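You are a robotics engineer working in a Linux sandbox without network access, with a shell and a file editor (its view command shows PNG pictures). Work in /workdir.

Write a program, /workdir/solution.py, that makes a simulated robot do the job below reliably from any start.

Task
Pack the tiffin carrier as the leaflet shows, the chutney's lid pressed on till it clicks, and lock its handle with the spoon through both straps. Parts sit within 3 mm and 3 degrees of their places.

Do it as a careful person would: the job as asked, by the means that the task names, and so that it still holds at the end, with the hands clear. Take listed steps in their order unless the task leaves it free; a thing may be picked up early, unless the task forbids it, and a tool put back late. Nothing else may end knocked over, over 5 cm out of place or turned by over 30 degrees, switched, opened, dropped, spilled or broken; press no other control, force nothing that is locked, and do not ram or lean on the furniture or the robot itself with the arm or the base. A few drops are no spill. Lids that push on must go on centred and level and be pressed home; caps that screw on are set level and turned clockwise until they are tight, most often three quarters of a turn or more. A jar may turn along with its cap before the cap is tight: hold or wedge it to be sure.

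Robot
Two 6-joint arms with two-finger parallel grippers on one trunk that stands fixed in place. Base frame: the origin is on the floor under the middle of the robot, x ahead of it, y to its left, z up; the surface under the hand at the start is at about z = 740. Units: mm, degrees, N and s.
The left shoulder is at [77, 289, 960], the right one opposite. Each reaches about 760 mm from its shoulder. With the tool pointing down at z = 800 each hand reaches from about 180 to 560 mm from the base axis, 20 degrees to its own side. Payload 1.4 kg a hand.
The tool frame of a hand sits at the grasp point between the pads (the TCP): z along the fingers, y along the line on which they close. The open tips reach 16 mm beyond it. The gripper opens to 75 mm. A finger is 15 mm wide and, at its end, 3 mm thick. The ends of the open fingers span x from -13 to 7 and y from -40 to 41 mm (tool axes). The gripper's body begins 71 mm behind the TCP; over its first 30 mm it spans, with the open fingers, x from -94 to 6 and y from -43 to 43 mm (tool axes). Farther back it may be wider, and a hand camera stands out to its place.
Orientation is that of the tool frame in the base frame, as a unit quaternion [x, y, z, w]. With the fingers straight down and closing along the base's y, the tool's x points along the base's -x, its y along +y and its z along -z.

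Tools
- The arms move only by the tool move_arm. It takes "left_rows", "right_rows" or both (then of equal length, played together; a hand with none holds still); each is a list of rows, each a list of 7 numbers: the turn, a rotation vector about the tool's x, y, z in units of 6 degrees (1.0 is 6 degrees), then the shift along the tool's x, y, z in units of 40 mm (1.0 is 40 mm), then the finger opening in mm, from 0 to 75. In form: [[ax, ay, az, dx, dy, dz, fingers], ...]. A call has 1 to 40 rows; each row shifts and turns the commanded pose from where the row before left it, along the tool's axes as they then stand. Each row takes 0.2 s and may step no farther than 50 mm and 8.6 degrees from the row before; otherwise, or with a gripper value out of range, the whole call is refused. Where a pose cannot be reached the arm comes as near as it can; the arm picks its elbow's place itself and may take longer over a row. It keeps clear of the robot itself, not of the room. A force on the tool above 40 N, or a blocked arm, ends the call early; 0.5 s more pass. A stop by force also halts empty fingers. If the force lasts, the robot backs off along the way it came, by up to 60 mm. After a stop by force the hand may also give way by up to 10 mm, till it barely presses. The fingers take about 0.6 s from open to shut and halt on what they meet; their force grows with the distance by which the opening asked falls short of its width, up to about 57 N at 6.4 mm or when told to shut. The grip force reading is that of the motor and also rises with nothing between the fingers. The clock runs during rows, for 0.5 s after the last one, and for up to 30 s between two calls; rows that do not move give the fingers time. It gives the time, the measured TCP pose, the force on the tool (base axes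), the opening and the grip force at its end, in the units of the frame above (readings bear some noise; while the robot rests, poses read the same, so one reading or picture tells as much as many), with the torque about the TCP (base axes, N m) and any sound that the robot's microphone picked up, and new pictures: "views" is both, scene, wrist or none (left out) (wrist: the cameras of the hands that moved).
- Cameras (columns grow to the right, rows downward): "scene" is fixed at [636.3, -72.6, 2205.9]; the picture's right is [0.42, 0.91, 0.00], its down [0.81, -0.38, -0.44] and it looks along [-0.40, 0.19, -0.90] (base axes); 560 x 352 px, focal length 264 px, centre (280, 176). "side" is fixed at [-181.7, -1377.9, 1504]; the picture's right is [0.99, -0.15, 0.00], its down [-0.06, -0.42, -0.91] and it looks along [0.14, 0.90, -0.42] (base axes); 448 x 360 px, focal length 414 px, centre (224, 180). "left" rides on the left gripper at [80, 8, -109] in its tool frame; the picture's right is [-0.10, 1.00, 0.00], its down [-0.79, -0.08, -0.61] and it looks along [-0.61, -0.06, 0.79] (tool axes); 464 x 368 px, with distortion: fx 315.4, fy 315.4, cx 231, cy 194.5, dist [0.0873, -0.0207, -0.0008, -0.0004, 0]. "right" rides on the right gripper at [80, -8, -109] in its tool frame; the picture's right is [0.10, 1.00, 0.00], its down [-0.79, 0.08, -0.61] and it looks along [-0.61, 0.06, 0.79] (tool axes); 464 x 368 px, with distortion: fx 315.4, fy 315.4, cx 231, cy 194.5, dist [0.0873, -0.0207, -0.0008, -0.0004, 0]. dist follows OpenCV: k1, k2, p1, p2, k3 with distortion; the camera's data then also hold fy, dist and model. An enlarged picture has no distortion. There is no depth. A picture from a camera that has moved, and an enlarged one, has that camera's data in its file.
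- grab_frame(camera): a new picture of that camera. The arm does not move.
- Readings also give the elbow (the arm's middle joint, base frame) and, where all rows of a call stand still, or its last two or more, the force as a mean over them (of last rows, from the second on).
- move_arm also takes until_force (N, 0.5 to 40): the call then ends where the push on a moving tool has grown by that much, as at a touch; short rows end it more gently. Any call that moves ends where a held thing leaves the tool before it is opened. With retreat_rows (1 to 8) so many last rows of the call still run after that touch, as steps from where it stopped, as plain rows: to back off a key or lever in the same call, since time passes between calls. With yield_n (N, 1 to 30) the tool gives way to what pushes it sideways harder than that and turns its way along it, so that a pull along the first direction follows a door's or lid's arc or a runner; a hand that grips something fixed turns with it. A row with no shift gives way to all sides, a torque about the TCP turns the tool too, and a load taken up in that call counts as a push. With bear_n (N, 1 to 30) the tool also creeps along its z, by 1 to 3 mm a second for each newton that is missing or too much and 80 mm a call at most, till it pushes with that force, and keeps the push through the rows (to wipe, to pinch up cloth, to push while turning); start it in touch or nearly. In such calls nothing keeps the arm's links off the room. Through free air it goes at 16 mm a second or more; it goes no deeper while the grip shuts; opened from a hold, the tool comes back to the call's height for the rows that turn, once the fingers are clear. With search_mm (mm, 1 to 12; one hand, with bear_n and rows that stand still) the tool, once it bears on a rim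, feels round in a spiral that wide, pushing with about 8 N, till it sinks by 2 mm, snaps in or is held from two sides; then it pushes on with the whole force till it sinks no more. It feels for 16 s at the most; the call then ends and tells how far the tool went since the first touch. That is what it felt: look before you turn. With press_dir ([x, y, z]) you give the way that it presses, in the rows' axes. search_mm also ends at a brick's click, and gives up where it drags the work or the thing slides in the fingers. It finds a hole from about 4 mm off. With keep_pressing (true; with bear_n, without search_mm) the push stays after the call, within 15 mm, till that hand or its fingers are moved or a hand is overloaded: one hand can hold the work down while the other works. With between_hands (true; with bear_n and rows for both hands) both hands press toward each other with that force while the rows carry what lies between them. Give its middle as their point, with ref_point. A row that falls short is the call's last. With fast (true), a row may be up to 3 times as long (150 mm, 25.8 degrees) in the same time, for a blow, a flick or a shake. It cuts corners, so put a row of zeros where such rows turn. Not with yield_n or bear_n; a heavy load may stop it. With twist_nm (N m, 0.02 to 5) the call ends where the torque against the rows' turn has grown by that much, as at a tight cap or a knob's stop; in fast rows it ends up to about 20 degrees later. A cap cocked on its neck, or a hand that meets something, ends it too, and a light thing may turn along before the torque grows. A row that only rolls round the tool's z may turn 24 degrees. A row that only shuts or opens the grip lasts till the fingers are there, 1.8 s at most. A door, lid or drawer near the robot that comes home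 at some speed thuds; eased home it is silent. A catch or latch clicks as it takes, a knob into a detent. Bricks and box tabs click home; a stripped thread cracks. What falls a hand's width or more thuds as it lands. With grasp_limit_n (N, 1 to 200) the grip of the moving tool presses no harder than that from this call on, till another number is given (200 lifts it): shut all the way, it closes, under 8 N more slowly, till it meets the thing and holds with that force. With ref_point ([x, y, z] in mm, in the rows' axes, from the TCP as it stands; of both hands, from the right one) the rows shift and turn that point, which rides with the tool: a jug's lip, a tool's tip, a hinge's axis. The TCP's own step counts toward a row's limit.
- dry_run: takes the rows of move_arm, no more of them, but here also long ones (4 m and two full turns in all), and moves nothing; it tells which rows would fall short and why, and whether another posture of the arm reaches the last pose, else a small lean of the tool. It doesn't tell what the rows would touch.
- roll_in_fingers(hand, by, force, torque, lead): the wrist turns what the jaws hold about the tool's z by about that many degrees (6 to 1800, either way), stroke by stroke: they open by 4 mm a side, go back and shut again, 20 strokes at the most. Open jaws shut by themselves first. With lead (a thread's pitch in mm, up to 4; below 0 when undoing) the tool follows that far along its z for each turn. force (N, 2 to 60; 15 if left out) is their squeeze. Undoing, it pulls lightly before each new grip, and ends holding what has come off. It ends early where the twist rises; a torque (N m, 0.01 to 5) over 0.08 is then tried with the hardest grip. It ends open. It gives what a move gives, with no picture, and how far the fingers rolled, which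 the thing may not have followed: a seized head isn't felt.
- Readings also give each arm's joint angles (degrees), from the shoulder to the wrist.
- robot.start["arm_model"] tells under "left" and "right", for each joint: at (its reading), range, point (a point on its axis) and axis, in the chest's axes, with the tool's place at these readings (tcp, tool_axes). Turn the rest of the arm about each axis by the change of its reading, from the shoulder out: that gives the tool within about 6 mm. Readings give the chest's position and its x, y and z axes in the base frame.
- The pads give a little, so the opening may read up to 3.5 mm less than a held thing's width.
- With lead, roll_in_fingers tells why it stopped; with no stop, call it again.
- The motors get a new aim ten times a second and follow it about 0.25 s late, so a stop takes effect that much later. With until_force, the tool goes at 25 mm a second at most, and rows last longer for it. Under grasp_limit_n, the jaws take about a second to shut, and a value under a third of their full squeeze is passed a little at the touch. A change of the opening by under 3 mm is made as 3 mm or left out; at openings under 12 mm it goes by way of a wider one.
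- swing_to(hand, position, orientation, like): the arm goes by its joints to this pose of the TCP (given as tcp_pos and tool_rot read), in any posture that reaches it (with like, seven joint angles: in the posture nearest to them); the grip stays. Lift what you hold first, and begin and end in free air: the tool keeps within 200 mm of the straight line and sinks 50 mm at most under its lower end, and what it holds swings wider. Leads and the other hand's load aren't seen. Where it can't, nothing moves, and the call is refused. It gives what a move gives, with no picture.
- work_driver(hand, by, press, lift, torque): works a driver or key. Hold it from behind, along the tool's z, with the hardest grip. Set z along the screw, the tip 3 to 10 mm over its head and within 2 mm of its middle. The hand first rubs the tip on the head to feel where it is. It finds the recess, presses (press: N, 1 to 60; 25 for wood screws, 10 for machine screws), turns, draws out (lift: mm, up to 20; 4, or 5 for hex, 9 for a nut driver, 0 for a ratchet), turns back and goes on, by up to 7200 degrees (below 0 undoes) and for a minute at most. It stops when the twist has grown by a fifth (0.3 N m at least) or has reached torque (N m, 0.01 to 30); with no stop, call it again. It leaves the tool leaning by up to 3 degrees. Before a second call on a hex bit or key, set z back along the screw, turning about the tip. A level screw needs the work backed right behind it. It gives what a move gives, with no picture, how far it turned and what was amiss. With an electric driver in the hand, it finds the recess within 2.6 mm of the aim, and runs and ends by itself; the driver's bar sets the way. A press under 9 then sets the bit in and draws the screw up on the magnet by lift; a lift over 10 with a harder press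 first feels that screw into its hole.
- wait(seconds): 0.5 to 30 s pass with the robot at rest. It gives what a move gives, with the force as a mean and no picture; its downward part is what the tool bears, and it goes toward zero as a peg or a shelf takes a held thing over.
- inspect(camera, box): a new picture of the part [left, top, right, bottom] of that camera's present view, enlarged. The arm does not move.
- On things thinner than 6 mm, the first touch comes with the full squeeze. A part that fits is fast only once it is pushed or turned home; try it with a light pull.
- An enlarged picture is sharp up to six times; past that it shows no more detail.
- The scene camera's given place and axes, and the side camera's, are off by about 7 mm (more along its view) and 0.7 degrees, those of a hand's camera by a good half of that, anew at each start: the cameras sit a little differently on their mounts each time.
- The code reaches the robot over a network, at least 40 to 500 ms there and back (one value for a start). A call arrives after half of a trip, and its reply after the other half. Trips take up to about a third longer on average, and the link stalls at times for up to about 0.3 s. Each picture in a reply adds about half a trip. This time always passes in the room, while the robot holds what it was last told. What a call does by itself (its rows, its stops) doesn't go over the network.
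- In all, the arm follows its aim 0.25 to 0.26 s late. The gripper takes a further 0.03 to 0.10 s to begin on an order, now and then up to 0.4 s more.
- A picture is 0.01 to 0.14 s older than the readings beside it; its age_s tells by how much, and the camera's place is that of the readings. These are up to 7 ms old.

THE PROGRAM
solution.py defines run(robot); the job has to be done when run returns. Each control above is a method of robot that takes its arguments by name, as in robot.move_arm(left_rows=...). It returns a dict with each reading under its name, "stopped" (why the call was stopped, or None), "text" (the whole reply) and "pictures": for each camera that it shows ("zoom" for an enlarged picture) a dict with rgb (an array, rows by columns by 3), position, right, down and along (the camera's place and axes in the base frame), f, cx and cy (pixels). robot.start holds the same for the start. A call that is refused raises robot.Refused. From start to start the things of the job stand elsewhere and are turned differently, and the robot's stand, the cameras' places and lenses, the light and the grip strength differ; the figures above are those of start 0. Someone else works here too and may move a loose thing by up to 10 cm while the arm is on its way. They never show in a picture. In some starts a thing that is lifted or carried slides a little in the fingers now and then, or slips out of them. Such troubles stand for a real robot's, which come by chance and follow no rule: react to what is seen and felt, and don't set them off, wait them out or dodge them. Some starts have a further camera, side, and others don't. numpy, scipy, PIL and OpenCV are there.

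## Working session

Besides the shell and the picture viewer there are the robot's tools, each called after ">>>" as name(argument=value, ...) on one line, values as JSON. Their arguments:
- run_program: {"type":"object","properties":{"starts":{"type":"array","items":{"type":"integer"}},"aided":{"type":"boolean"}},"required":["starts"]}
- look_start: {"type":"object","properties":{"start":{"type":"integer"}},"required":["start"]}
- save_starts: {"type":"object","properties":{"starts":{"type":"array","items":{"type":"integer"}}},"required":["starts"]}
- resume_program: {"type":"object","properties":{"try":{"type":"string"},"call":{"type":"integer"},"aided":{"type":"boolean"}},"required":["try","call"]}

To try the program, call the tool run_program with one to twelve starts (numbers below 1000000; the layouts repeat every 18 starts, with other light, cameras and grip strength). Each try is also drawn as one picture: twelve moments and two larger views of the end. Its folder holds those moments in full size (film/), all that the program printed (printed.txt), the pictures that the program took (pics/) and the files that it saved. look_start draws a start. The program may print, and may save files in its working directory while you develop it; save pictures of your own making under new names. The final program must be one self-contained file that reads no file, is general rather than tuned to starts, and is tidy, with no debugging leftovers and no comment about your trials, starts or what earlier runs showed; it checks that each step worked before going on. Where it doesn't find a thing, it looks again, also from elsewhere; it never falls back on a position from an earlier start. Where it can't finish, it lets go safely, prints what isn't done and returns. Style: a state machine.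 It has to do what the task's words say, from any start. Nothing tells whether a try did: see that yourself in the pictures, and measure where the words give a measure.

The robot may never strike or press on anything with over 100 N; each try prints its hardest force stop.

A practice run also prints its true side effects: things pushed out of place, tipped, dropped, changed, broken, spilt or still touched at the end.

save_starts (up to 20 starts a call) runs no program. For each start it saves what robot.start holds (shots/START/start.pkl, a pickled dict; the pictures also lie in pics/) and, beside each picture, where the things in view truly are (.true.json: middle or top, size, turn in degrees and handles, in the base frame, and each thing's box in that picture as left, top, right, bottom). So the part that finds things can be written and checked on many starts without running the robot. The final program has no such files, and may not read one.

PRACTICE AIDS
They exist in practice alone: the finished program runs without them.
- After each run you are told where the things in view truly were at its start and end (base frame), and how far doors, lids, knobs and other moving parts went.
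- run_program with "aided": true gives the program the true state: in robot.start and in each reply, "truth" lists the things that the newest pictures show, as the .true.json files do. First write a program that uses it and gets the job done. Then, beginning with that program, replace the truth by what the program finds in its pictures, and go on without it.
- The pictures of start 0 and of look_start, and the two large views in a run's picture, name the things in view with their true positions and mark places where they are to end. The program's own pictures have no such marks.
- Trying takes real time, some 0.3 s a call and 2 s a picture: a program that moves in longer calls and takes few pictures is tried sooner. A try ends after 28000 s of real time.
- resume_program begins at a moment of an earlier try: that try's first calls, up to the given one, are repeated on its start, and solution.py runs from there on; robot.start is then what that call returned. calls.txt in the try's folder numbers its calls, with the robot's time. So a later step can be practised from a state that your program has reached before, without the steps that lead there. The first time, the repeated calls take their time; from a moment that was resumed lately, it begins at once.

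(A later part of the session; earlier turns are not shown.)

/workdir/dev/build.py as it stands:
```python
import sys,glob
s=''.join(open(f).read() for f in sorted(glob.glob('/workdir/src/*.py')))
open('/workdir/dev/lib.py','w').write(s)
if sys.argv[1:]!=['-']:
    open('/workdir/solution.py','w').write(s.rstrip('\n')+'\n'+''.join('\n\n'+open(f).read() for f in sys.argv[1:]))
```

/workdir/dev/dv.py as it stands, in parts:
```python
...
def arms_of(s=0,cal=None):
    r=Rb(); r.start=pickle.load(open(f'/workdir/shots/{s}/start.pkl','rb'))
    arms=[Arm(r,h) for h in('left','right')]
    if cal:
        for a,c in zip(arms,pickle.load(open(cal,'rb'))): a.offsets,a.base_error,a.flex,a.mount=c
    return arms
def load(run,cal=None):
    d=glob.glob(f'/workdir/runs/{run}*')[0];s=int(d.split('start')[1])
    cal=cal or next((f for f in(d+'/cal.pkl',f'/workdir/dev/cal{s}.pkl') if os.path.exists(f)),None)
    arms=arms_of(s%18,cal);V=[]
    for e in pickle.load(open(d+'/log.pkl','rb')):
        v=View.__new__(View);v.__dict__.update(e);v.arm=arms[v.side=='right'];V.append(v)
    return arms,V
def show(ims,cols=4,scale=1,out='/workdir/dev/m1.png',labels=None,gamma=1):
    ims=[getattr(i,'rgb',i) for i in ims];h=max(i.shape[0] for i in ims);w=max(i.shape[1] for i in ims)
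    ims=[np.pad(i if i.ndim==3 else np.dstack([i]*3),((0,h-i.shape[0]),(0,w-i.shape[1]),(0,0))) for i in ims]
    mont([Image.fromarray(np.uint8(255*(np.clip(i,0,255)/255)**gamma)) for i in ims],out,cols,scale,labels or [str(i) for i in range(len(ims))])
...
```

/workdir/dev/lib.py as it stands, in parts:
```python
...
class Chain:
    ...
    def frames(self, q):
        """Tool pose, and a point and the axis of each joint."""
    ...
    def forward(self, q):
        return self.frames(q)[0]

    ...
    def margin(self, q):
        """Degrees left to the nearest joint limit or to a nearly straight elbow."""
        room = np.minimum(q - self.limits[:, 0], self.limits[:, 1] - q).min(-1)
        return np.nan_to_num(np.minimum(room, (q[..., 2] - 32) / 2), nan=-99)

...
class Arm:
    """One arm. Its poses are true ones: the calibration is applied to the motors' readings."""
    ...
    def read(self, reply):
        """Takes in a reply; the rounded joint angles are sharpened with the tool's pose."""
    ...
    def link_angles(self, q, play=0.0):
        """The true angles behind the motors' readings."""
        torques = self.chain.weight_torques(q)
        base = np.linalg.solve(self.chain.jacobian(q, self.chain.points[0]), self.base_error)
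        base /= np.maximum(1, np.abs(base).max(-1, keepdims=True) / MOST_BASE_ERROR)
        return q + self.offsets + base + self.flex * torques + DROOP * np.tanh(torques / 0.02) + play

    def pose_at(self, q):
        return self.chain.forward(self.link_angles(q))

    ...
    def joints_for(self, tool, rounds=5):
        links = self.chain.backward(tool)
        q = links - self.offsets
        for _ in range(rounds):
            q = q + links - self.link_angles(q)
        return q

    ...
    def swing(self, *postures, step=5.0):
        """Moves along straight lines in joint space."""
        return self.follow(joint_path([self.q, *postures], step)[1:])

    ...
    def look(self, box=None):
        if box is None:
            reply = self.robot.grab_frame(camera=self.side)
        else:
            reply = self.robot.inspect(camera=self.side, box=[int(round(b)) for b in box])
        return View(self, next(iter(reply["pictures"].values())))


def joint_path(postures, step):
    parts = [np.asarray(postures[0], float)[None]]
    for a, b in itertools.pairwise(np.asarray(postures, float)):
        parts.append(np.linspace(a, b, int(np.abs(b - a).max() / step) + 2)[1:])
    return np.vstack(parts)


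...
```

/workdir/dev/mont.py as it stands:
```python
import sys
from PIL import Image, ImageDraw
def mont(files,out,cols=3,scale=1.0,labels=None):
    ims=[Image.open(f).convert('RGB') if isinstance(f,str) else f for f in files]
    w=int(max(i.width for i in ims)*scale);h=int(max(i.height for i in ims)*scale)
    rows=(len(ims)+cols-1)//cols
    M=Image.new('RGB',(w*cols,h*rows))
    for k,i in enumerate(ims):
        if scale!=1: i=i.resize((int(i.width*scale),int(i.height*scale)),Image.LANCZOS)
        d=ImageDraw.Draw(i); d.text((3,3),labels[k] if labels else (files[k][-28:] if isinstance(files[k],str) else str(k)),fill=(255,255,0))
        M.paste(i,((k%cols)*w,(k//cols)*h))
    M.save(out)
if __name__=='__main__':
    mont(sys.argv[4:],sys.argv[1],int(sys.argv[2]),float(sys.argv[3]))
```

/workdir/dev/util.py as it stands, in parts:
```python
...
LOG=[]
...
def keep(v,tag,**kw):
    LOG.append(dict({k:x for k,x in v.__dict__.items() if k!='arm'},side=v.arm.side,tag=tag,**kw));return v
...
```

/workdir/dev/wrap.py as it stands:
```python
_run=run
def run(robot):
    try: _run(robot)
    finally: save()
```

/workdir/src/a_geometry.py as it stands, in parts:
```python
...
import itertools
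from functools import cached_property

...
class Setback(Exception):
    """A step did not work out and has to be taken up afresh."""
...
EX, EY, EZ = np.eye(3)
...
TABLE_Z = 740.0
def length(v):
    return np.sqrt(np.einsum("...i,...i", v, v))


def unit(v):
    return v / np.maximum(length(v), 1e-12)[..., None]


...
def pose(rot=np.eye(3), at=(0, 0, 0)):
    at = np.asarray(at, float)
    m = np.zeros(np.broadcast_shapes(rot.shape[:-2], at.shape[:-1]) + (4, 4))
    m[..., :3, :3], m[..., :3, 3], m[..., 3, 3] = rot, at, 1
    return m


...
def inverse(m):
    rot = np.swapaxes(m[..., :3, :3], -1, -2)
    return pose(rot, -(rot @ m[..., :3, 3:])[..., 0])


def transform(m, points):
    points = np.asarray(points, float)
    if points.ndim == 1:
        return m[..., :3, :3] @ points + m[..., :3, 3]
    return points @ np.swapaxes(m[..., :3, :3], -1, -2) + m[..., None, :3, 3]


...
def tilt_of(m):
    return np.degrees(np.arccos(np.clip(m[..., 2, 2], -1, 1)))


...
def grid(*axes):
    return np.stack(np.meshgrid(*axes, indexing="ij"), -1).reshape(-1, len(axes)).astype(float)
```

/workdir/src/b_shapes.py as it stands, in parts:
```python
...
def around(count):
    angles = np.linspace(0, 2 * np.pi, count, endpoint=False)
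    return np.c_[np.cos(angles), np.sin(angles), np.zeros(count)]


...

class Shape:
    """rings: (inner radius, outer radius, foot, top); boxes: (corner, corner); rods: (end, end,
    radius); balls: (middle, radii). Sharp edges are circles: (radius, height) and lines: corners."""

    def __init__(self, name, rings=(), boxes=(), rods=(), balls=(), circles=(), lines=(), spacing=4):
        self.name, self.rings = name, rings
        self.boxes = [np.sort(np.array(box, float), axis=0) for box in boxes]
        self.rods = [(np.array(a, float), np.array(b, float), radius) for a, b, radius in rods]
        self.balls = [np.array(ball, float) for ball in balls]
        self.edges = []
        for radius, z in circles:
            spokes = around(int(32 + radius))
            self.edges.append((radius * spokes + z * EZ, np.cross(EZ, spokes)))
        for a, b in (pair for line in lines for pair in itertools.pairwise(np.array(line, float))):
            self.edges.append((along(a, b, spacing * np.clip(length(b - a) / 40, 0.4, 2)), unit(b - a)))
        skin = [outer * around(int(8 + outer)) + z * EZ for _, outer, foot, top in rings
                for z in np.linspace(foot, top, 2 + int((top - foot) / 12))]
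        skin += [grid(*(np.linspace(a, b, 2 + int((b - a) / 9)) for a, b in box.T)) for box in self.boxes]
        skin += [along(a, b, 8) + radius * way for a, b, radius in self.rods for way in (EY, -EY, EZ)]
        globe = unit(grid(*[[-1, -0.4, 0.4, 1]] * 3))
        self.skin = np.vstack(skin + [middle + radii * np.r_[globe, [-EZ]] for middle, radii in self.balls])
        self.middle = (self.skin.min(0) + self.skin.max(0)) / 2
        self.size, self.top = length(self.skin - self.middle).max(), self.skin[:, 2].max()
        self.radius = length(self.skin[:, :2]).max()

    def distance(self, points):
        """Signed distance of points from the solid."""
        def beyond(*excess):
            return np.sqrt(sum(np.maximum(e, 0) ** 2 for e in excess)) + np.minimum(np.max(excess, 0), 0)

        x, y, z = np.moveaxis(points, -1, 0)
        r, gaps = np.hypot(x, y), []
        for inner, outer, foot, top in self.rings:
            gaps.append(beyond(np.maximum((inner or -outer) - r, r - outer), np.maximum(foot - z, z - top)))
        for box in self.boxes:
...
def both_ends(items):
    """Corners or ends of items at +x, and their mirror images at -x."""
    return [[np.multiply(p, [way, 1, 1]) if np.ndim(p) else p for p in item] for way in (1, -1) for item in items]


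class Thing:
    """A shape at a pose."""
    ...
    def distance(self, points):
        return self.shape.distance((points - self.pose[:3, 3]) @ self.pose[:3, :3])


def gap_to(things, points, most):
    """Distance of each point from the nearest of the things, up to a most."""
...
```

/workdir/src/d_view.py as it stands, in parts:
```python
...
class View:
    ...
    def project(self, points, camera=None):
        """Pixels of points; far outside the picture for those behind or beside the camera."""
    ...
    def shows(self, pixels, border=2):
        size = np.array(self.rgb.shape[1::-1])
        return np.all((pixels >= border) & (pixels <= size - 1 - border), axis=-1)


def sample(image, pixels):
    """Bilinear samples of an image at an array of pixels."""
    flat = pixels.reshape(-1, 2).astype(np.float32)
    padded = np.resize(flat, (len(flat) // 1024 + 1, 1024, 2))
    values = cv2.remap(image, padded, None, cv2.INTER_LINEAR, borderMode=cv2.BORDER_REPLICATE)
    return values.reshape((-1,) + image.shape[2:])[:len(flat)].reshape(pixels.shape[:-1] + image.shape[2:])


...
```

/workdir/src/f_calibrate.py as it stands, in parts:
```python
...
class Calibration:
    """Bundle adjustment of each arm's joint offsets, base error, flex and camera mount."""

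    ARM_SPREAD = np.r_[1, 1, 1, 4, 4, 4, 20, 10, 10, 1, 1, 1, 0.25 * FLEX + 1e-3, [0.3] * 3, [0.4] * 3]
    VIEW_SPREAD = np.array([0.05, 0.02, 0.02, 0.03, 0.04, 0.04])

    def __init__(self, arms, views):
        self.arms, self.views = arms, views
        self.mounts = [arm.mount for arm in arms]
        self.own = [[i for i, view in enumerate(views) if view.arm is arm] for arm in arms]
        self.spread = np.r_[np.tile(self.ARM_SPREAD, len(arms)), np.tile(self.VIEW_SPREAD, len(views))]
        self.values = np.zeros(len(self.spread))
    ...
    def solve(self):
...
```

View /workdir/dev/m1.png

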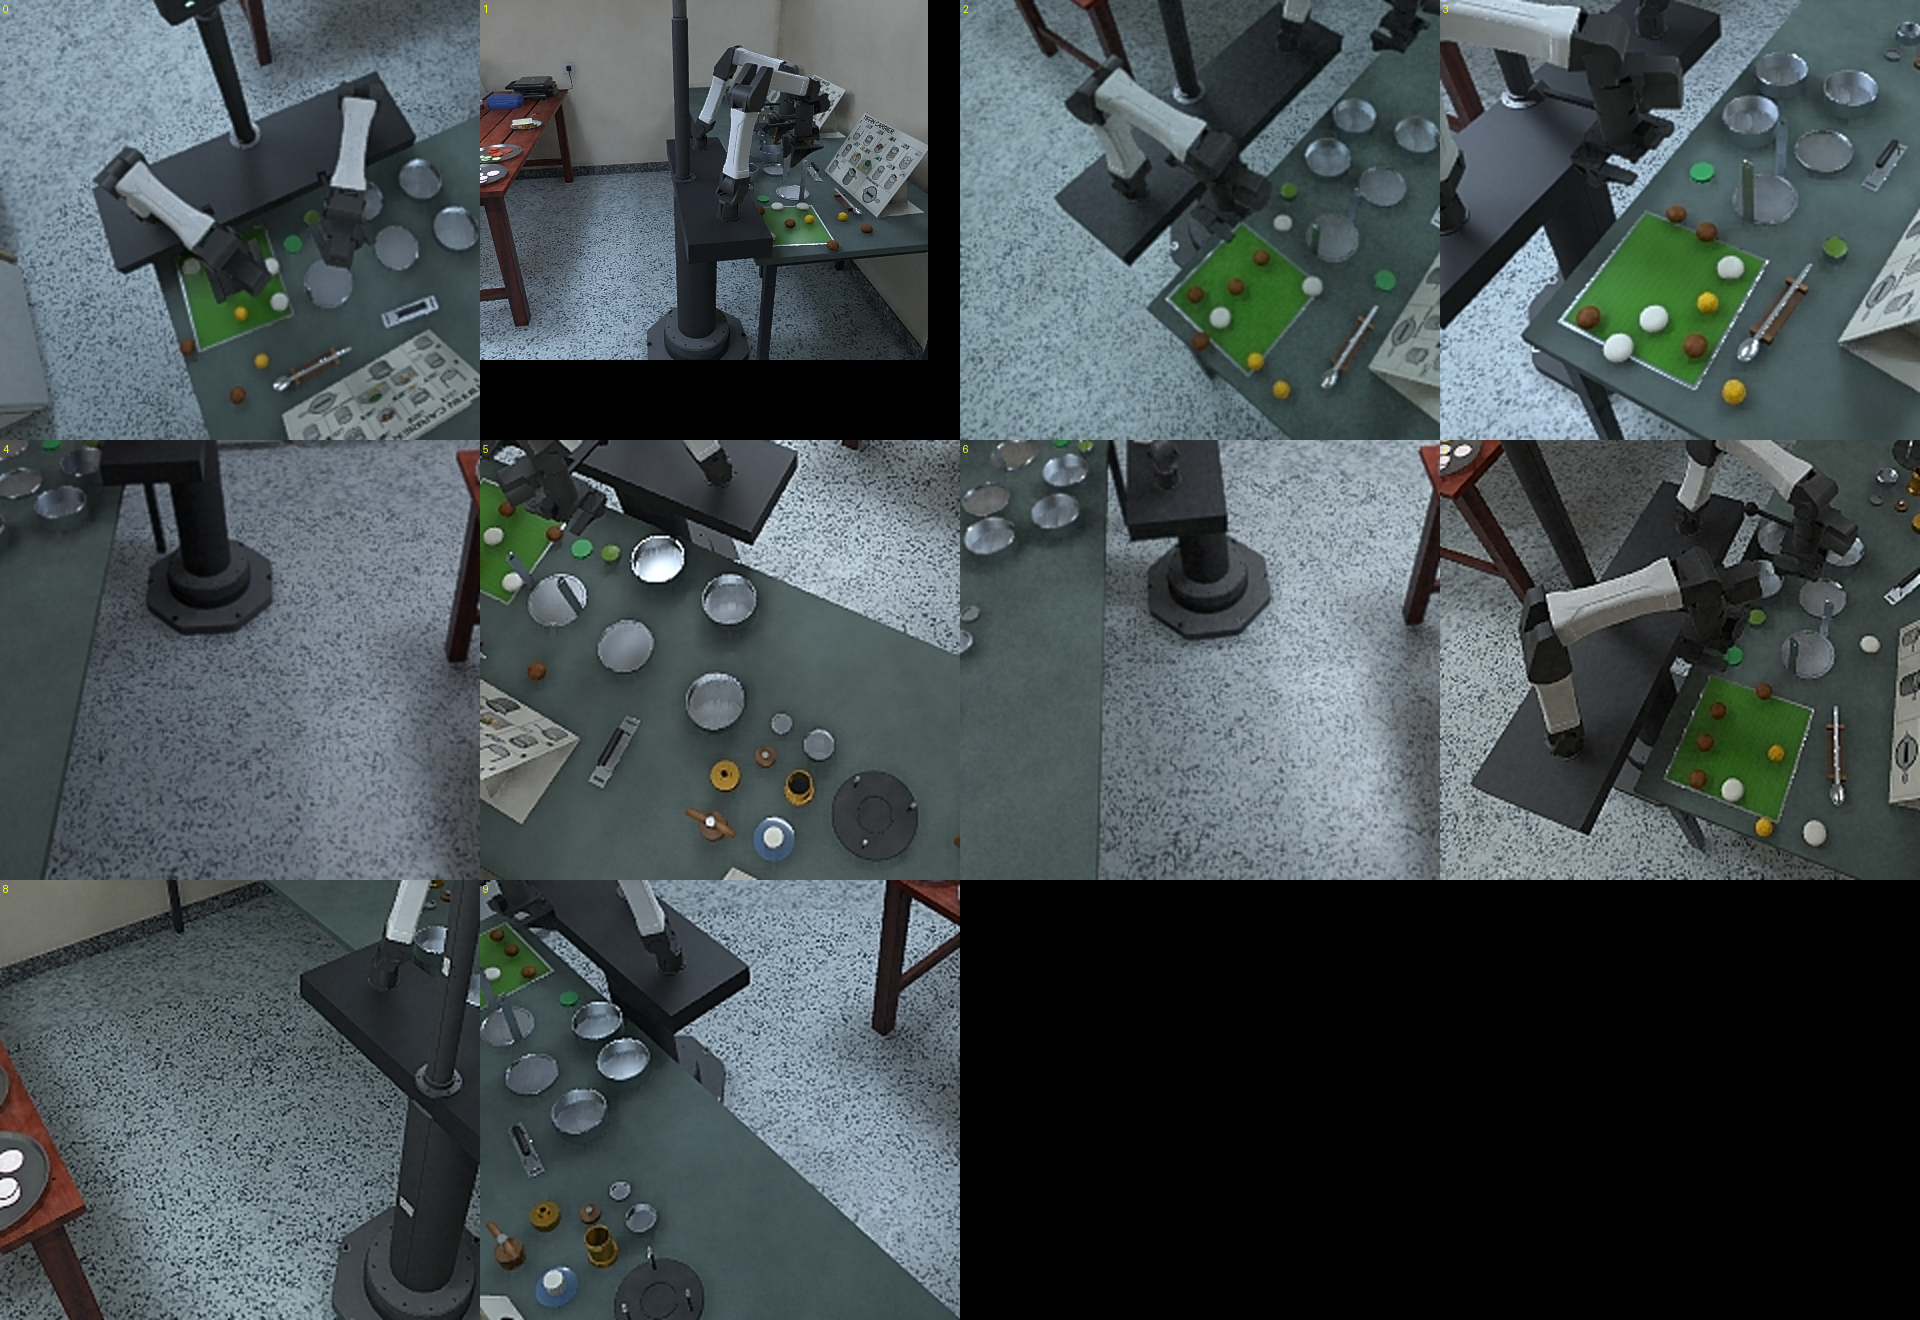

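```bash
cd /workdir && export OMP_NUM_THREADS=1 OPENBLAS_NUM_THREADS=1 && python3 - <<'E'
s=open('src/b_shapes.py').read()
s=s.replace('''class Shape:
''','''def beyond(*excess):
    """Signed distance from a solid, given how far a point lies outside it along each of its axes."""
    return np.sqrt(sum(np.maximum(e, 0) ** 2 for e in excess)) + np.minimum(reduce(np.maximum, excess), 0)


class Shape:
''')
s=s.replace('''        def beyond(*excess):
            return np.sqrt(sum(np.maximum(e, 0) ** 2 for e in excess)) + np.minimum(np.max(excess, 0), 0)

''','')
s=s.replace('''        skin = [outer * around(int(8 + outer)) + z * EZ for _, outer, foot, top in rings
                for z in np.linspace(foot, top, 2 + int((top - foot) / 12))]
''','''        skin = [outer * around(int(8 + outer)) + z * EZ for _, outer, foot, top in rings
                for z in np.linspace(top, foot, 1 + int((top - foot + 12) / 18))]
        skin += [(inner or outer / 2) * around(int(8 + inner)) + top * EZ for inner, outer, _, top in rings]
''')
s=s.replace("globe = unit(grid(*[[-1, -0.4, 0.4, 1]] * 3))","globe = np.vstack([np.cos(a) * around(int(1 + 27 * np.cos(a))) + np.sin(a) * EZ\n                           for a in np.radians([-90, -40, 0, 18, 36, 54, 72])])")
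s=s.replace("radii * np.r_[globe, [-EZ]]","radii * globe")
open('src/b_shapes.py','w').write(s)
s=open('src/a_geometry.py').read()
s=s.replace("from functools import cached_property","from functools import cached_property, reduce")
open('src/a_geometry.py','w').write(s)
s=open('src/f_calibrate.py').read()
s=s.replace("[0.3] * 3, [0.4] * 3]","[4] * 3, [0.4] * 3]")
open('src/f_calibrate.py','w').write(s)
E
cat > src/bb_parts.py <<'E'
def rectangle(x0, x1, half_width, z):
    return [(x0, -half_width, z), (x1, -half_width, z), (x1, half_width, z), (x0, half_width, z), (x0, -half_width, z)]


def strap_face(x):
    side = [(x, 11, 8), (x, 11, 140), (x, 11, 161.3), (x, 6, 168)]
    hole = [(x, -6.2, 150), (x, -6.2, 158), (x, 6.2, 158), (x, 6.2, 150), (x, -6.2, 150)]
    return [side + [(x, -y, z) for x, y, z in side[::-1]], hole]


FRAME = Shape("frame", rings=[(0, 65, 0, 3), (58, 61, 2, 7)],
              boxes=both_ends([[(62.2, -11, 0), (64.8, 11, 150)], [(62.2, -11, 150), (64.8, -6.2, 161.3)],
                               [(62.2, 6.2, 150), (64.8, 11, 161.3)], [(62.2, -8, 158), (64.8, 8, 165)],
                               [(62.2, -6, 165), (64.8, 6, 168)]]),
              circles=[(65, 3)], lines=both_ends(strap_face(62.2) + strap_face(64.8)))
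TIN = Shape("tin", rings=[(0, 57, 0, 1.5), (58.4, 60, 5, 47)], circles=[(60, 47), (58.4, 47)])
LID = Shape("lid", rings=[(0, 57, 0, 1.5), (58.4, 60, 5, 17)], circles=[(60, 17), (58.4, 17)])
CUP = Shape("chutney cup", rings=[(0, 22, 0, 25), (21, 22, 25, 28)], circles=[(22, 28), (21, 28)])
CAP = Shape("chutney lid", rings=[(0, 24, 0, 11.5), (24, 24.8, 0, 2)], circles=[(24, 11.5), (24.8, 0)])
PADDU = Shape("paddu", balls=[[(0, 0, 13), (19.5, 19.5, 14)]])
IDLI = Shape("idli", balls=[[(0, 0, 10), (22.5, 22.5, 10.6)]])
LADDU = Shape("laddu", balls=[[(0, 0, 15), (16.5, 16.5, 16.2)]])
HANDLE = Shape("handle",
               boxes=[[(-60.2, -17, 0), (60.2, 17, 3)]] + both_ends([
                   [(66.8, -17, 0), (74.5, 17, 3)], [(60.2, 12.4, 0), (66.8, 17, 3)], [(60.2, -17, 0), (66.8, -12.4, 3)]]),
               rods=[[(-38, 0, 38), (38, 0, 38), 9]] + both_ends([[(40, y, 3), (40, y, 22), 2] for y in (-11.5, 11.5)]),
               lines=[rectangle(-74.5, 74.5, 17, 3)] + both_ends([rectangle(60.2, 66.8, 12.4, 3)]))
# The spoon's origin is the point of its shaft that ends up over the middle of the carrier.
SPOON = Shape("spoon", boxes=[[(-84, -4, 0), (81, 4, 3)], [(-90.3, -1, 0.5), (-84, 1, 2.5)],
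                              [(84, -8, -1), (117, 8, 2.9)], [(91, -12, -4), (110, 12, 2.9)]],
              lines=[[(81, -4, 3), (-84, -4, 3), (-90.3, -1, 2.5), (-90.3, 1, 2.5), (-84, 4, 3), (81, 4, 3)],
                     [(-84, -4, 0), (81, -4, 0)], [(-84, 4, 0), (81, 4, 0)],
                     around(24)[1:] * [-20.3, 14, 0] + [100.5, 0, 3]])
REST = Shape("spoon rest", boxes=[[(-49, -18, 0), (49, 18, 4)]] + both_ends([[(49, -20, 0), (59, 20, 15)]]),
             lines=both_ends([rectangle(49, 59, 20, 15)]) + [[(-49, y, 4), (49, y, 4)] for y in (-18, 18)])

STAND = Shape("robot's stand", boxes=[[(-140, -450, 815), (135, 450, 895)]], rods=[[(-90, 0, 890), (-90, 0, 1500), 45]])
PALM = Shape("palm and camera", boxes=[[(-94, -43, -63), (8, 43, -101)], [(-44, -20, -112), (80, 20, -135)],
                                       [(58, -30, -92), (108, 30, -145)]],
             rods=[[(-44, 0, -100), (-44, 0, -200), 34]])
# Sections of a finger: z, x of its back and front, y of its pad and outside from the pad's end.
FINGER = np.array([[16, -6, 6.3, 0, 2], [0, -20, 6.5, 0, 5], [-9, -28, 6.8, 0, 6.5], [-20, -38, 7.2, 0.6, 11],
                   [-30, -47, 7.6, 1.2, 15.5], [-40, -59, 8, 1.8, 20], [-48, -76, 8.4, 2.4, 23.5],
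                   [-53, -94, 8.6, 2.7, 26], [-70, -94, 9, 3, 26]])


def finger_corners(opening):
    """Corners by finger, section and corner."""
    z, back, front, pad, outside = FINGER.T
    corners = np.stack([np.c_[x, y + opening / 2, z] for x, y in
                        [(back, pad), (front, pad), (front, outside), (back, outside)]], 1)
    return np.array([corners, corners * [1, -1, 1]])


def hand_distance(points, opening):
    """Signed distance of points in the tool frame from the hand."""
    x, y, z = np.moveaxis(points, -1, 0)
    back, front, pad, outside = (np.interp(-z, -FINGER[:, 0], column) for column in FINGER.T[1:])
    y = np.abs(y) - opening / 2
    fingers = beyond(np.maximum(0.75 * (back - x), x - front), np.maximum(pad - y, 0.95 * (y - outside)),
                     np.maximum(z - FINGER[0, 0], FINGER[-1, 0] - z))
    return np.minimum(fingers, PALM.distance(points))


def hand_points(opening):
    """A coarse cloud of points on the hand."""
    return np.vstack([PALM.skin[::7], grid([-94, -43, 8], [-43, 0, 43], [-63, -101]),
                      grid([58, 108], [-30, 30], [-92, -145]), finger_corners(opening).reshape(-1, 3)])


E
cat > src/h_room.py <<'E'
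# ----------------------------------------------------------------------------------------------
# The room: clearances, routes and viewpoints
# ----------------------------------------------------------------------------------------------

PARKED = np.array([-25.0, -10, 90, 60, 90, 0])
UNSURVEYED = Shape("unsurveyed space", boxes=[[(150, -900, 900), (900, 900, 915)], [(650, -900, 900), (660, 900, 1030)]])


class Room:
    """What is known to stand on the table, and how the arms get past it."""

    def __init__(self, arms):
        self.arms, self.things = arms, []
        self.fixtures = [Thing(STAND, np.eye(4)), Thing(UNSURVEYED, np.eye(4))]
        self.floor = UNSURVEYED.boxes[0][1, 2]
        self.rng = np.random.default_rng(0)

    def other(self, arm):
        return self.arms[arm is self.arms[0]]

    def body_of(self, arm):
        """An arm as things that the other one has to keep away from."""
        joints = arm.chain.frames(arm.q)[1]
        links = Shape("arm", rods=[[a, b, 55] for a, b in itertools.pairwise(joints[:4])],
                      balls=[[p, (70, 70, 70)] for p in joints[2:5]])
        hand = Shape("hand", boxes=[[(-105, -70, -170), (120, 70, -45)], [(-70, -60, -45), (20, 60, 25)]])
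        held = [Thing(arm.held.shape, arm.pose @ arm.grasp)] if arm.held else []
        return [Thing(links, np.eye(4)), Thing(hand, arm.pose), *held]

    def leeway(self, arm, q, most=45):
        """Roughly how far the arm in these postures, with what it holds, stays from everything."""
        tools, joints, _ = arm.chain.frames(arm.link_angles(q))
        points = hand_points(max(arm.width, arm.opening))
        if arm.held:
            points = np.vstack([points, transform(arm.grasp, arm.held.shape.skin[::2])])
        points = transform(tools, points)
        links = np.linspace(joints[..., 2, :], joints[..., 3, :], 7, axis=-2)
        around_it = self.things + self.fixtures + self.body_of(self.other(arm))
        return np.min([gap_to(around_it, points, most).min(-1), points[..., 2].min(-1) - self.floor,
                       gap_to(around_it, links, most + 45).min(-1) - 45], axis=0)

    def clearance(self, tools, opening, without=None, most=15):
        """Exactly how far the hand at these poses stays from the things."""
        skin = np.vstack([transform(t.pose, t.shape.skin) for t in self.things if t is not without])
        gaps = []
        for tool in tools:
            local = (skin - tool[:3, 3]) @ tool[:3, :3]
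            local = local[np.all(np.abs(local - [7, 0, -92]) < np.add([101, 64, 108], most), axis=1)]
            gaps.append(hand_distance(local, opening).min(initial=most))
        points = transform(tools, hand_points(opening))
        return np.min([gaps, gap_to(self.fixtures, points, most + 12).min(-1) - 12], axis=0)

    def postures(self, arm, count):
        """Random postures with the hand over the table."""
        q = self.rng.uniform([-45, -50, 45, -75, 25, -105], [95, 70, 150, 78, 155, 105], (count, 6))
        tools = arm.chain.forward(q)
        x, y, z = tools[:, :3, 3].T
        return q[(x > 190) & (np.abs(y) < 620) & (z > self.floor + 40) & (z < 1200) & (tools[:, 2, 2] < 0.3)]

    def route(self, arm, goal):
        """The shortest way to a posture, of some random ones, that keeps well clear of everything."""
        ends = np.array([arm.q, goal])
        raised = [[q] + [r for r in arm.joints_for(pose(at=np.outer([50, 110], EZ)) @ arm.pose_at(q))
                         if arm.chain.margin(r) > 0] + [q - [0, 12, 0, 0, 0, 0]] for q in ends]
        routes = [[a, b] for a in raised[0] for b in raised[1]]
        for a, b in routes * 14:
            via = (a + b) / 2 + self.rng.normal(size=6) * self.rng.uniform(0, 1) * [25, 20, 20, 15, 10, 20]
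            via[1] -= self.rng.uniform(0, 25)
            if arm.chain.margin(via) > 0:
                routes.append([a, via, b])
        paths = [joint_path([ends[0], *vias, goal], 2.5) for vias in routes]
        lengths = [length(np.diff(path, axis=0) * [1, 1, 0.7, 0.4, 0.4, 0.2]).sum() for path in paths]
        at_ends = self.leeway(arm, ends) - 1.5
        for wanted, most_tilt in ((30, 14), (16, 25)):
            for i in np.argsort(lengths):
                tools = arm.pose_at(paths[i])
                if arm.held and arm.held.shape is CUP and tilt_of(tools @ arm.grasp).max() > most_tilt:
                    continue
                gone = np.abs(paths[i][:, None] - ends).max(-1)
                needed = np.minimum(wanted, (at_ends + 0.5 * gone).min(1))
                if all(np.all(self.leeway(arm, paths[i][k::4]) >= needed[k::4]) for k in range(4)):
                    return [q for q in routes[i] if np.abs(q - ends).max(1).min() > 0] + [goal]
        raise Setback("no free way for the %s arm" % arm.side)

    def travel(self, arm, goal):
        if np.abs(goal - arm.q).max() > 1 and not arm.swing(*self.route(arm, goal)):
            raise Setback("the %s arm was stopped: %s" % (arm.side, arm.reply["stopped"]))

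    def survey_postures(self, arm):
        """Postures from which the camera sees the arm's side of the table a few times over, and
        others, as unlike as can be, from which it sees the print of the leaflet behind the things."""
        q = self.postures(arm, 9000)
        q = q[self.leeway(arm, q) > 35]
        cameras = arm.pose_at(q) @ arm.mount
        table = grid(np.arange(170, 790, 40), arm.sign * np.arange(-120, 680, 40), [TABLE_Z])
        ways = table - cameras[:, None, :3, 3]
        worth = in_picture(cameras, table) * unit(ways)[..., 2] ** 2 / np.maximum(length(ways), 330) ** 2
        chosen, seen = [], np.zeros(len(table))
        for _ in range(12):
            chosen.append(np.argmax(worth @ 0.3 ** (seen * 450**2)))
            seen += worth[chosen[-1]]
        backdrop = grid([800], np.arange(-150, 351, 50), [820, 880, 940])
        facing = np.flatnonzero(in_picture(cameras, backdrop).mean(1) > 0.6)
        for _ in range(12):
            unlike = length(((q[facing, None] - q[chosen[11:]]) / q[facing].std(0))).min(1)
            chosen.append(facing[unlike.argmax()])
        tour = [arm.q]
        while chosen:
            tour.append(q[chosen.pop(np.abs(q[chosen] - tour[-1]).max(1).argmin())])
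        return tour[1:]


def in_picture(cameras, points):
    """Whether hand cameras at these poses show the points beyond their open fingers."""
    x, y, z = np.moveaxis(transform(inverse(cameras), points), -1, 0)
    return (y > -0.56 * z) & (np.abs(x) < 0.67 * z) & ((y < -0.15 * z) | (np.abs(x) < 0.22 * z) & (y < 0.3 * z))


E
cat > dev/e6.py <<'E'
def run(robot):
    import time
    arms=[Arm(robot,h) for h in('left','right')];room=Room(arms);views=[]
    for a in arms: room.travel(a,PARKED)
    for a in arms:
        for q in room.survey_postures(a):
            room.travel(a,q);views.append(keep(a.look(),'survey'))
        room.travel(a,PARKED)
    c=Calibration(arms,views);m=c.solve()
    print(len(c.points),round(m,2),a.reply['time'],round(time.process_time()))
    LOG.clear();[keep(v,'survey') for v in views]
    pickle.dump([(a.offsets,a.base_error,a.flex,a.mount) for a in arms],open('cal.pkl','wb'))
    pickle.dump(c.points,open('points.pkl','wb'))
E
python3 dev/build.py dev/util.py dev/e6.py dev/wrap.py && cd dev && python3 -c "
import time;t=time.time()
from dv import *
print(time.time()-t)
arms=arms_of(0);room=Room(arms)
print(len(hand_points(75)),[len(s.skin) for s in (FRAME,TIN,PADDU,HANDLE,SPOON)],arms[0].chain.points)
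for a in arms: print(room.leeway(a,a.q),room.route(a,PARKED));a.q=PARKED
a=arms[0];t=time.time();Q=room.survey_postures(a);print(time.time()-t)
for q in Q:
    r=room.route(a,q);a.q=q;print(q.round(),a.pose[:3,3].round(),a.pose[:3,2],len(r))
print(time.time()-t)
"
```

```text
0.46676111221313477
334 [600, 411, 123, 276, 150] [[  60.    300.    919.1 ]
 [  80.02  300.    960.  ]
 [  80.03  299.94 1223.97]
 [ 325.01  300.   1284.04]
 [ 364.5   300.01 1210.03]
 [ 325.04  299.98 1174.74]]
39.94225678323528 [array([-25., -10.,  90.,  60.,  90.,   0.])]
39.983566048396256 [array([-25., -10.,  90.,  60.,  90.,   0.])]
0.2197585105895996
[-37.  18.  87.  64.  57.  37.] [ 413.  422. 1004.] [ 0.45 -0.34 -0.82] 1
[-24.  39.  51.  72.  42.  11.] [ 518.  366. 1035.] [ 0.48 -0.6  -0.64] 1
[ 20.   2. 111.  17.  95.  -8.] [472. 172. 992.] [ 0.74 -0.18 -0.65] 1
[ 29.  -5. 113.  68. 110. -59.] [314. 262. 984.] [ 0.21  0.26 -0.94] 2
[ 59. -30. 129.  72. 101. -77.] [206. 195. 981.] [ 0.23 -0.04 -0.97] 1
[ 82.   4.  97.  64. 112. -66.] [ 203.  -13. 1021.] [ 0.39 -0.18 -0.9 ] 1
[ 49.  31.  74.  63. 134. -90.] [ 459.   59. 1011.] [ 0.61  0.34 -0.71] 1
[ 43.  14.  91.  71. 125. -98.] [ 408.  154. 1020.] [ 0.43  0.39 -0.82] 1
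[  22.   19.   90.   44.  128. -101.] [ 525.  259. 1029.] [ 0.56  0.43 -0.71] 1
[  5.  -3. 111.  68. 130. -98.] [ 347.  412. 1033.] [ 0.11  0.63 -0.77] 1
[-34.  -4. 110.  60.  98. -68.] [269. 515. 981.] [ 0.12  0.24 -0.96] 1
[-40. -13. 113.  58.  99. -72.] [ 234.  533. 1011.] [ 0.18  0.35 -0.92] 1
[ 10.  26.  63.  48. 111. -98.] [ 598.  303. 1105.] [ 0.68  0.23 -0.69] 1
[ 64. -39. 116.  54. 148. -85.] [ 284.  217. 1193.] [ 0.94  0.02 -0.35] 1
[ 54.   7.  84.  72. 135. -18.] [ 343.  123. 1089.] [ 0.68  0.25 -0.69] 1
[ 45.  38.  58.  66. 151.  74.] [ 485.   46. 1012.] [ 0.72  0.51 -0.47] 1
[ 68.  -7.  99.  37. 144.  91.] [ 308.  -27. 1139.] [ 0.92 -0.12 -0.38] 1
[ 42.  38.  49.  74. 105.  90.] [431. -37. 997.] [ 0.38  0.   -0.92] 1
[30. 27. 78. 58. 69. 83.] [395. -13. 981.] [ 0.04 -0.44 -0.9 ] 1
[ 17. -28.  96.  71.  67.  78.] [ 252.  134. 1173.] [ 0.46 -0.54 -0.71] 1
[ 18. -27. 141.   0.  64.  94.] [ 343.   90. 1062.] [ 0.64 -0.67 -0.39] 1
[-28. -18. 130.  63.  26.  -9.] [ 266.  243. 1017.] [ 0.45 -0.78 -0.44] 1
[-43.  -4. 139. -30.  31. -93.] [ 438.  491. 1032.] [ 0.95 -0.29 -0.15] 2
[ 56.   3. 133. -28. 148. -93.] [ 401.   86. 1047.] [ 0.98  0.05 -0.18] 1
1.148683786392212
```

>>> run_program(starts=[0,7])

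```text
start 0: the program ran to its end; ended at 190 s after 99 calls; force stops 0; side effects: none; picture: runs/011_start0/film.png
truly, at the start (base frame, mm): carrier frame middle [400.0, 45.0, 824.0], turned -77.0 degrees; tiffin tin middle [242.0, 222.0, 763.0], turned 77.0 degrees; tiffin tin middle [258.0, 403.0, 763.0], turned 105.0 degrees; tiffin tin middle [424.0, 420.0, 763.0], turned 96.0 degrees; shallow tiffin lid middle [396.0, 254.0, 748.0], turned 90.0 degrees; fried paddu dumpling middle [223.0, -103.0, 757.0], turned -90.0 degrees; fried paddu dumpling middle [301.0, -208.0, 757.0], turned -8.0 degrees; fried paddu dumpling middle [393.0, -349.0, 753.0], turned -135.0 degrees; fried paddu dumpling middle [550.0, -273.0, 753.0], turned 15.0 degrees; small idli middle [297.0, -79.0, 754.0], turned 14.0 degrees; small idli middle [204.0, -273.0, 754.0], turned 3.0 degrees; small idli middle [391.0, -93.0, 754.0], turned -115.0 degrees; boondi laddu middle [376.0, -195.0, 759.0], turned 169.0 degrees; boondi laddu middle [503.0, -190.0, 755.0], turned 53.0 degrees; chutney cup middle [225.0, 79.0, 754.0], turned 62.0 degrees; carrier handle middle [558.0, 207.0, 763.0], turned 84.0 degrees
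truly, at the end (base frame, mm): carrier frame middle [400.0, 45.0, 824.0], turned -77.0 degrees; tiffin tin middle [242.0, 222.0, 763.0], turned 77.0 degrees; tiffin tin middle [258.0, 403.0, 763.0], turned 105.0 degrees; tiffin tin middle [424.0, 420.0, 763.0], turned 96.0 degrees; shallow tiffin lid middle [396.0, 254.0, 748.0], turned 90.0 degrees; fried paddu dumpling middle [223.0, -103.0, 757.0], turned -90.0 degrees; fried paddu dumpling middle [301.0, -208.0, 757.0], turned -8.0 degrees; fried paddu dumpling middle [393.0, -349.0, 753.0], turned -135.0 degrees; fried paddu dumpling middle [550.0, -273.0, 753.0], turned 15.0 degrees; small idli middle [297.0, -79.0, 754.0], turned 14.0 degrees; small idli middle [204.0, -273.0, 754.0], turned 3.0 degrees; small idli middle [391.0, -93.0, 754.0], turned -115.0 degrees; boondi laddu middle [376.0, -195.0, 759.0], turned 169.0 degrees; boondi laddu middle [503.0, -190.0, 755.0], turned 53.0 degrees; chutney cup middle [225.0, 79.0, 754.0], turned 62.0 degrees; carrier handle middle [558.0, 207.0, 763.0], turned 84.0 degrees
1161 0.25 190.2 11

start 7: the program ran to its end; ended at 197 s after 100 calls; force stops 0; side effects: none; picture: runs/011_start7/film.png
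truly, at the start (base frame, mm): carrier frame middle [485.0, 157.0, 824.0], turned -169.0 degrees; tiffin tin middle [235.0, 307.0, 763.0], turned 105.0 degrees; tiffin tin middle [262.0, 477.0, 763.0], turned -1.0 degrees; tiffin tin middle [436.0, 560.0, 763.0], turned 2.0 degrees; shallow tiffin lid middle [401.0, 344.0, 748.0], turned 88.0 degrees; fried paddu dumpling middle [230.0, 0.0, 757.0], turned -88.0 degrees; fried paddu dumpling middle [313.0, 43.0, 757.0], turned -19.0 degrees; fried paddu dumpling middle [235.0, -97.0, 757.0], turned 109.0 degrees; fried paddu dumpling middle [329.0, -88.0, 757.0], turned -63.0 degrees; small idli middle [405.0, -163.0, 754.0], turned 141.0 degrees; small idli middle [493.0, -205.0, 750.0], turned 167.0 degrees; small idli middle [411.0, 9.0, 754.0], turned 172.0 degrees; boondi laddu middle [386.0, -88.0, 759.0], turned 171.0 degrees; boondi laddu middle [593.0, -182.0, 755.0], turned -121.0 degrees; chutney cup middle [238.0, 192.0, 754.0], turned 90.0 degrees; carrier handle middle [562.0, 389.0, 763.0], turned 96.0 degrees
truly, at the end (base frame, mm): carrier frame middle [485.0, 157.0, 824.0], turned -169.0 degrees; tiffin tin middle [235.0, 307.0, 763.0], turned 105.0 degrees; tiffin tin middle [262.0, 477.0, 763.0], turned -1.0 degrees; tiffin tin middle [436.0, 560.0, 763.0], turned 2.0 degrees; shallow tiffin lid middle [401.0, 344.0, 748.0], turned 88.0 degrees; fried paddu dumpling middle [230.0, 0.0, 757.0], turned -88.0 degrees; fried paddu dumpling middle [313.0, 43.0, 757.0], turned -19.0 degrees; fried paddu dumpling middle [235.0, -97.0, 757.0], turned 109.0 degrees; fried paddu dumpling middle [329.0, -88.0, 757.0], turned -63.0 degrees; small idli middle [405.0, -163.0, 754.0], turned 141.0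 degrees; small idli middle [493.0, -205.0, 750.0], turned 167.0 degrees; small idli middle [411.0, 9.0, 754.0], turned 172.0 degrees; boondi laddu middle [386.0, -88.0, 759.0], turned 171.0 degrees; boondi laddu middle [593.0, -182.0, 755.0], turned -121.0 degrees; chutney cup middle [238.0, 192.0, 754.0], turned 90.0 degrees; carrier handle middle [562.0, 389.0, 763.0], turned 96.0 degrees
1593 0.27 197.2 12
```

```bash
cd /workdir/dev && ls ../runs/011_start7 ../runs/011_start7/film; tail -3 ../runs/011_start7/calls.txt | cut -c1-300; du -sh ../runs; df -h /workdir | tail -1; export OMP_NUM_THREADS=1 OPENBLAS_NUM_THREADS=1 && cat > m1.py <<'E'
from dv import *
import warnings;warnings.simplefilter('ignore')
ims=[]
for r in ('011_start0','011_start7'):
    arms,V=load(r)
    xs=np.arange(850,130,-1.5);ys=np.arange(800,-550,-1.5)
    P=grid(xs,ys,[752]);W=[]
    for v in V:
        u=v.project(P);ok=v.shows(u)&(sample(v.free,u)>.99)&(unit(v.pose[:3,3]-P)[:,2]>.6)
        W.append(np.where(ok[:,None],sample(v.rgb,u),np.nan).reshape(len(xs),len(ys),3).astype(np.float32))
    W=np.array(W);ims+=[np.nan_to_num(np.nanmedian(W,0)),np.isfinite(W[...,0]).sum(0)*20.]
show(ims,2,gamma=.7)
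E
python3 m1.py
```

```text
../runs/011_start7:
cal.pkl
calls.txt
film
film.png
log.pkl
pics
points.pkl
printed.txt
solution.py

../runs/011_start7/film:
00_0s.png
01_15s.png
02_33s.png
03_44s.png
04_63s.png
05_75s.png
06_96s.png
07_107s.png
08_130s.png
09_149s.png
10_185s.png
11_197s.png
98 191.7 s move_arm
99 191.8 s grab_frame
100 197.2 s move_arm
761M	../runs
/dev/vda        252G  2.3G   79G   3% /
```

View /workdir/dev/m1.png

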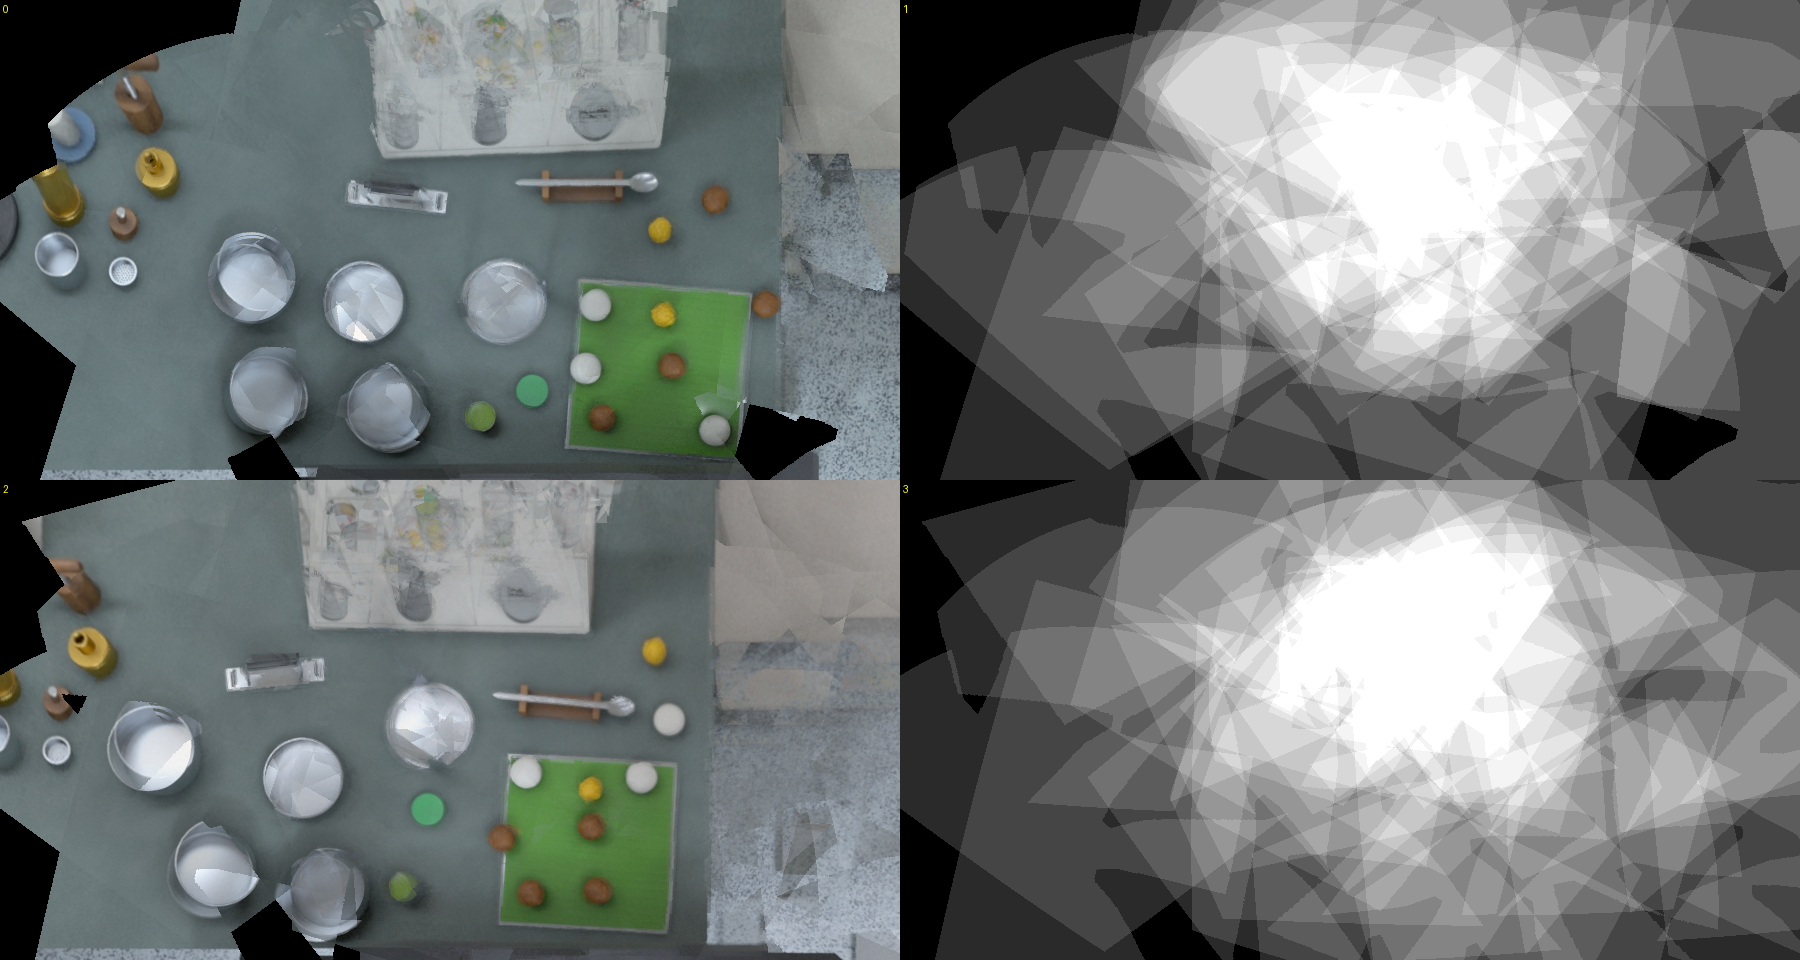

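```bash
cd /workdir && export OMP_NUM_THREADS=1 OPENBLAS_NUM_THREADS=1 && python3 - <<'E'
s=open('src/h_room.py').read()
s=s.replace("[95, 70, 150, 78, 155, 105]","[95, 70, 160, 80, 155, 105]").replace("self.postures(arm, 9000)","self.postures(arm, 16000)")
s=s.replace("np.arange(-120, 680, 40)","np.arange(-80, 680, 40)")
s=s.replace("""        chosen, seen = [], np.zeros(len(table))
        for _ in range(12):
            chosen.append(np.argmax(worth @ 0.3 ** (seen * 450**2)))
""","""        worth /= worth.max(0) + 1e-12
        chosen, seen = [], np.zeros(len(table))
        for _ in range(13):
            chosen.append(np.argmax(np.sqrt(worth) @ (seen + 0.15) ** -2))
""").replace("chosen[11:]","chosen[12:]")
open('src/h_room.py','w').write(s)
E
python3 dev/build.py dev/util.py dev/e6.py dev/wrap.py && cd dev && python3 -c "
from dv import *
arms=arms_of(0);room=Room(arms)
for a in arms: a.q=PARKED
C=np.concatenate([a.pose_at(np.array(room.survey_postures(a)))@a.mount for a in arms])
xs=np.arange(770,150,-60);ys=np.arange(700,-560,-50);P=grid(xs,ys,[740])
print((in_picture(C,P)&(unit(C[:,None,:3,3]-P)[...,2]>.6)).sum(0).reshape(len(xs),-1))
"
```

```text
[[ 1  1  1  2  2  2  7  6  6  6  8  7  9 11 11 11  6  6  4  4  3  3  3  3  3  2]
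 [ 1  1  1  3  3  4  6  6  9 10 11 11  9  9 11 10 10  8  5  4  3  3  4  5  4  4]
 [ 1  1  6  6  7  8 10  8 10 12 12 11 10 10 12 12 12  8  7  5  4  4  5  5  5  5]
 [ 1  1  6  6  8  7  9 10 10 10 12 13 13 10 12 12 11 10  8  8  6  5  7  6  7  6]
 [ 2  2  6  5  6  6  6  8  9  9 12 12 14 14 13 10 10  8  7  5  7  6  6  4  6  5]
 [ 2  2  4  5  6  5  7  7  6  7 11 14 15 13 10 11 11  8  6  6  7  7  7  5  6  4]
 [ 2  4  4  6  5  5  4  7  7 11 13 16 14 13 11 11  7  8  5  6  5  5  5  6  7  3]
 [ 1  3  3  3  5  4  4  4  5  9  8 13 13 13 13  9  7  5  3  5  6  5  5  5  5  3]
 [ 0  3  3  3  5  5  4  5  4  4  7  9 10 11 10  8  6  6  3  4  3  4  4  4  3  3]
 [ 0  2  3  3  3  3  3  3  3  4  7  5  7  6  5  5  5  4  3  3  2  3  3  3  2  2]
 [ 0  2  2  2  3  3  2  2  3  2  3  3  4  4  5  5  4  4  1  1  2  2  2  1  2  2]]
```

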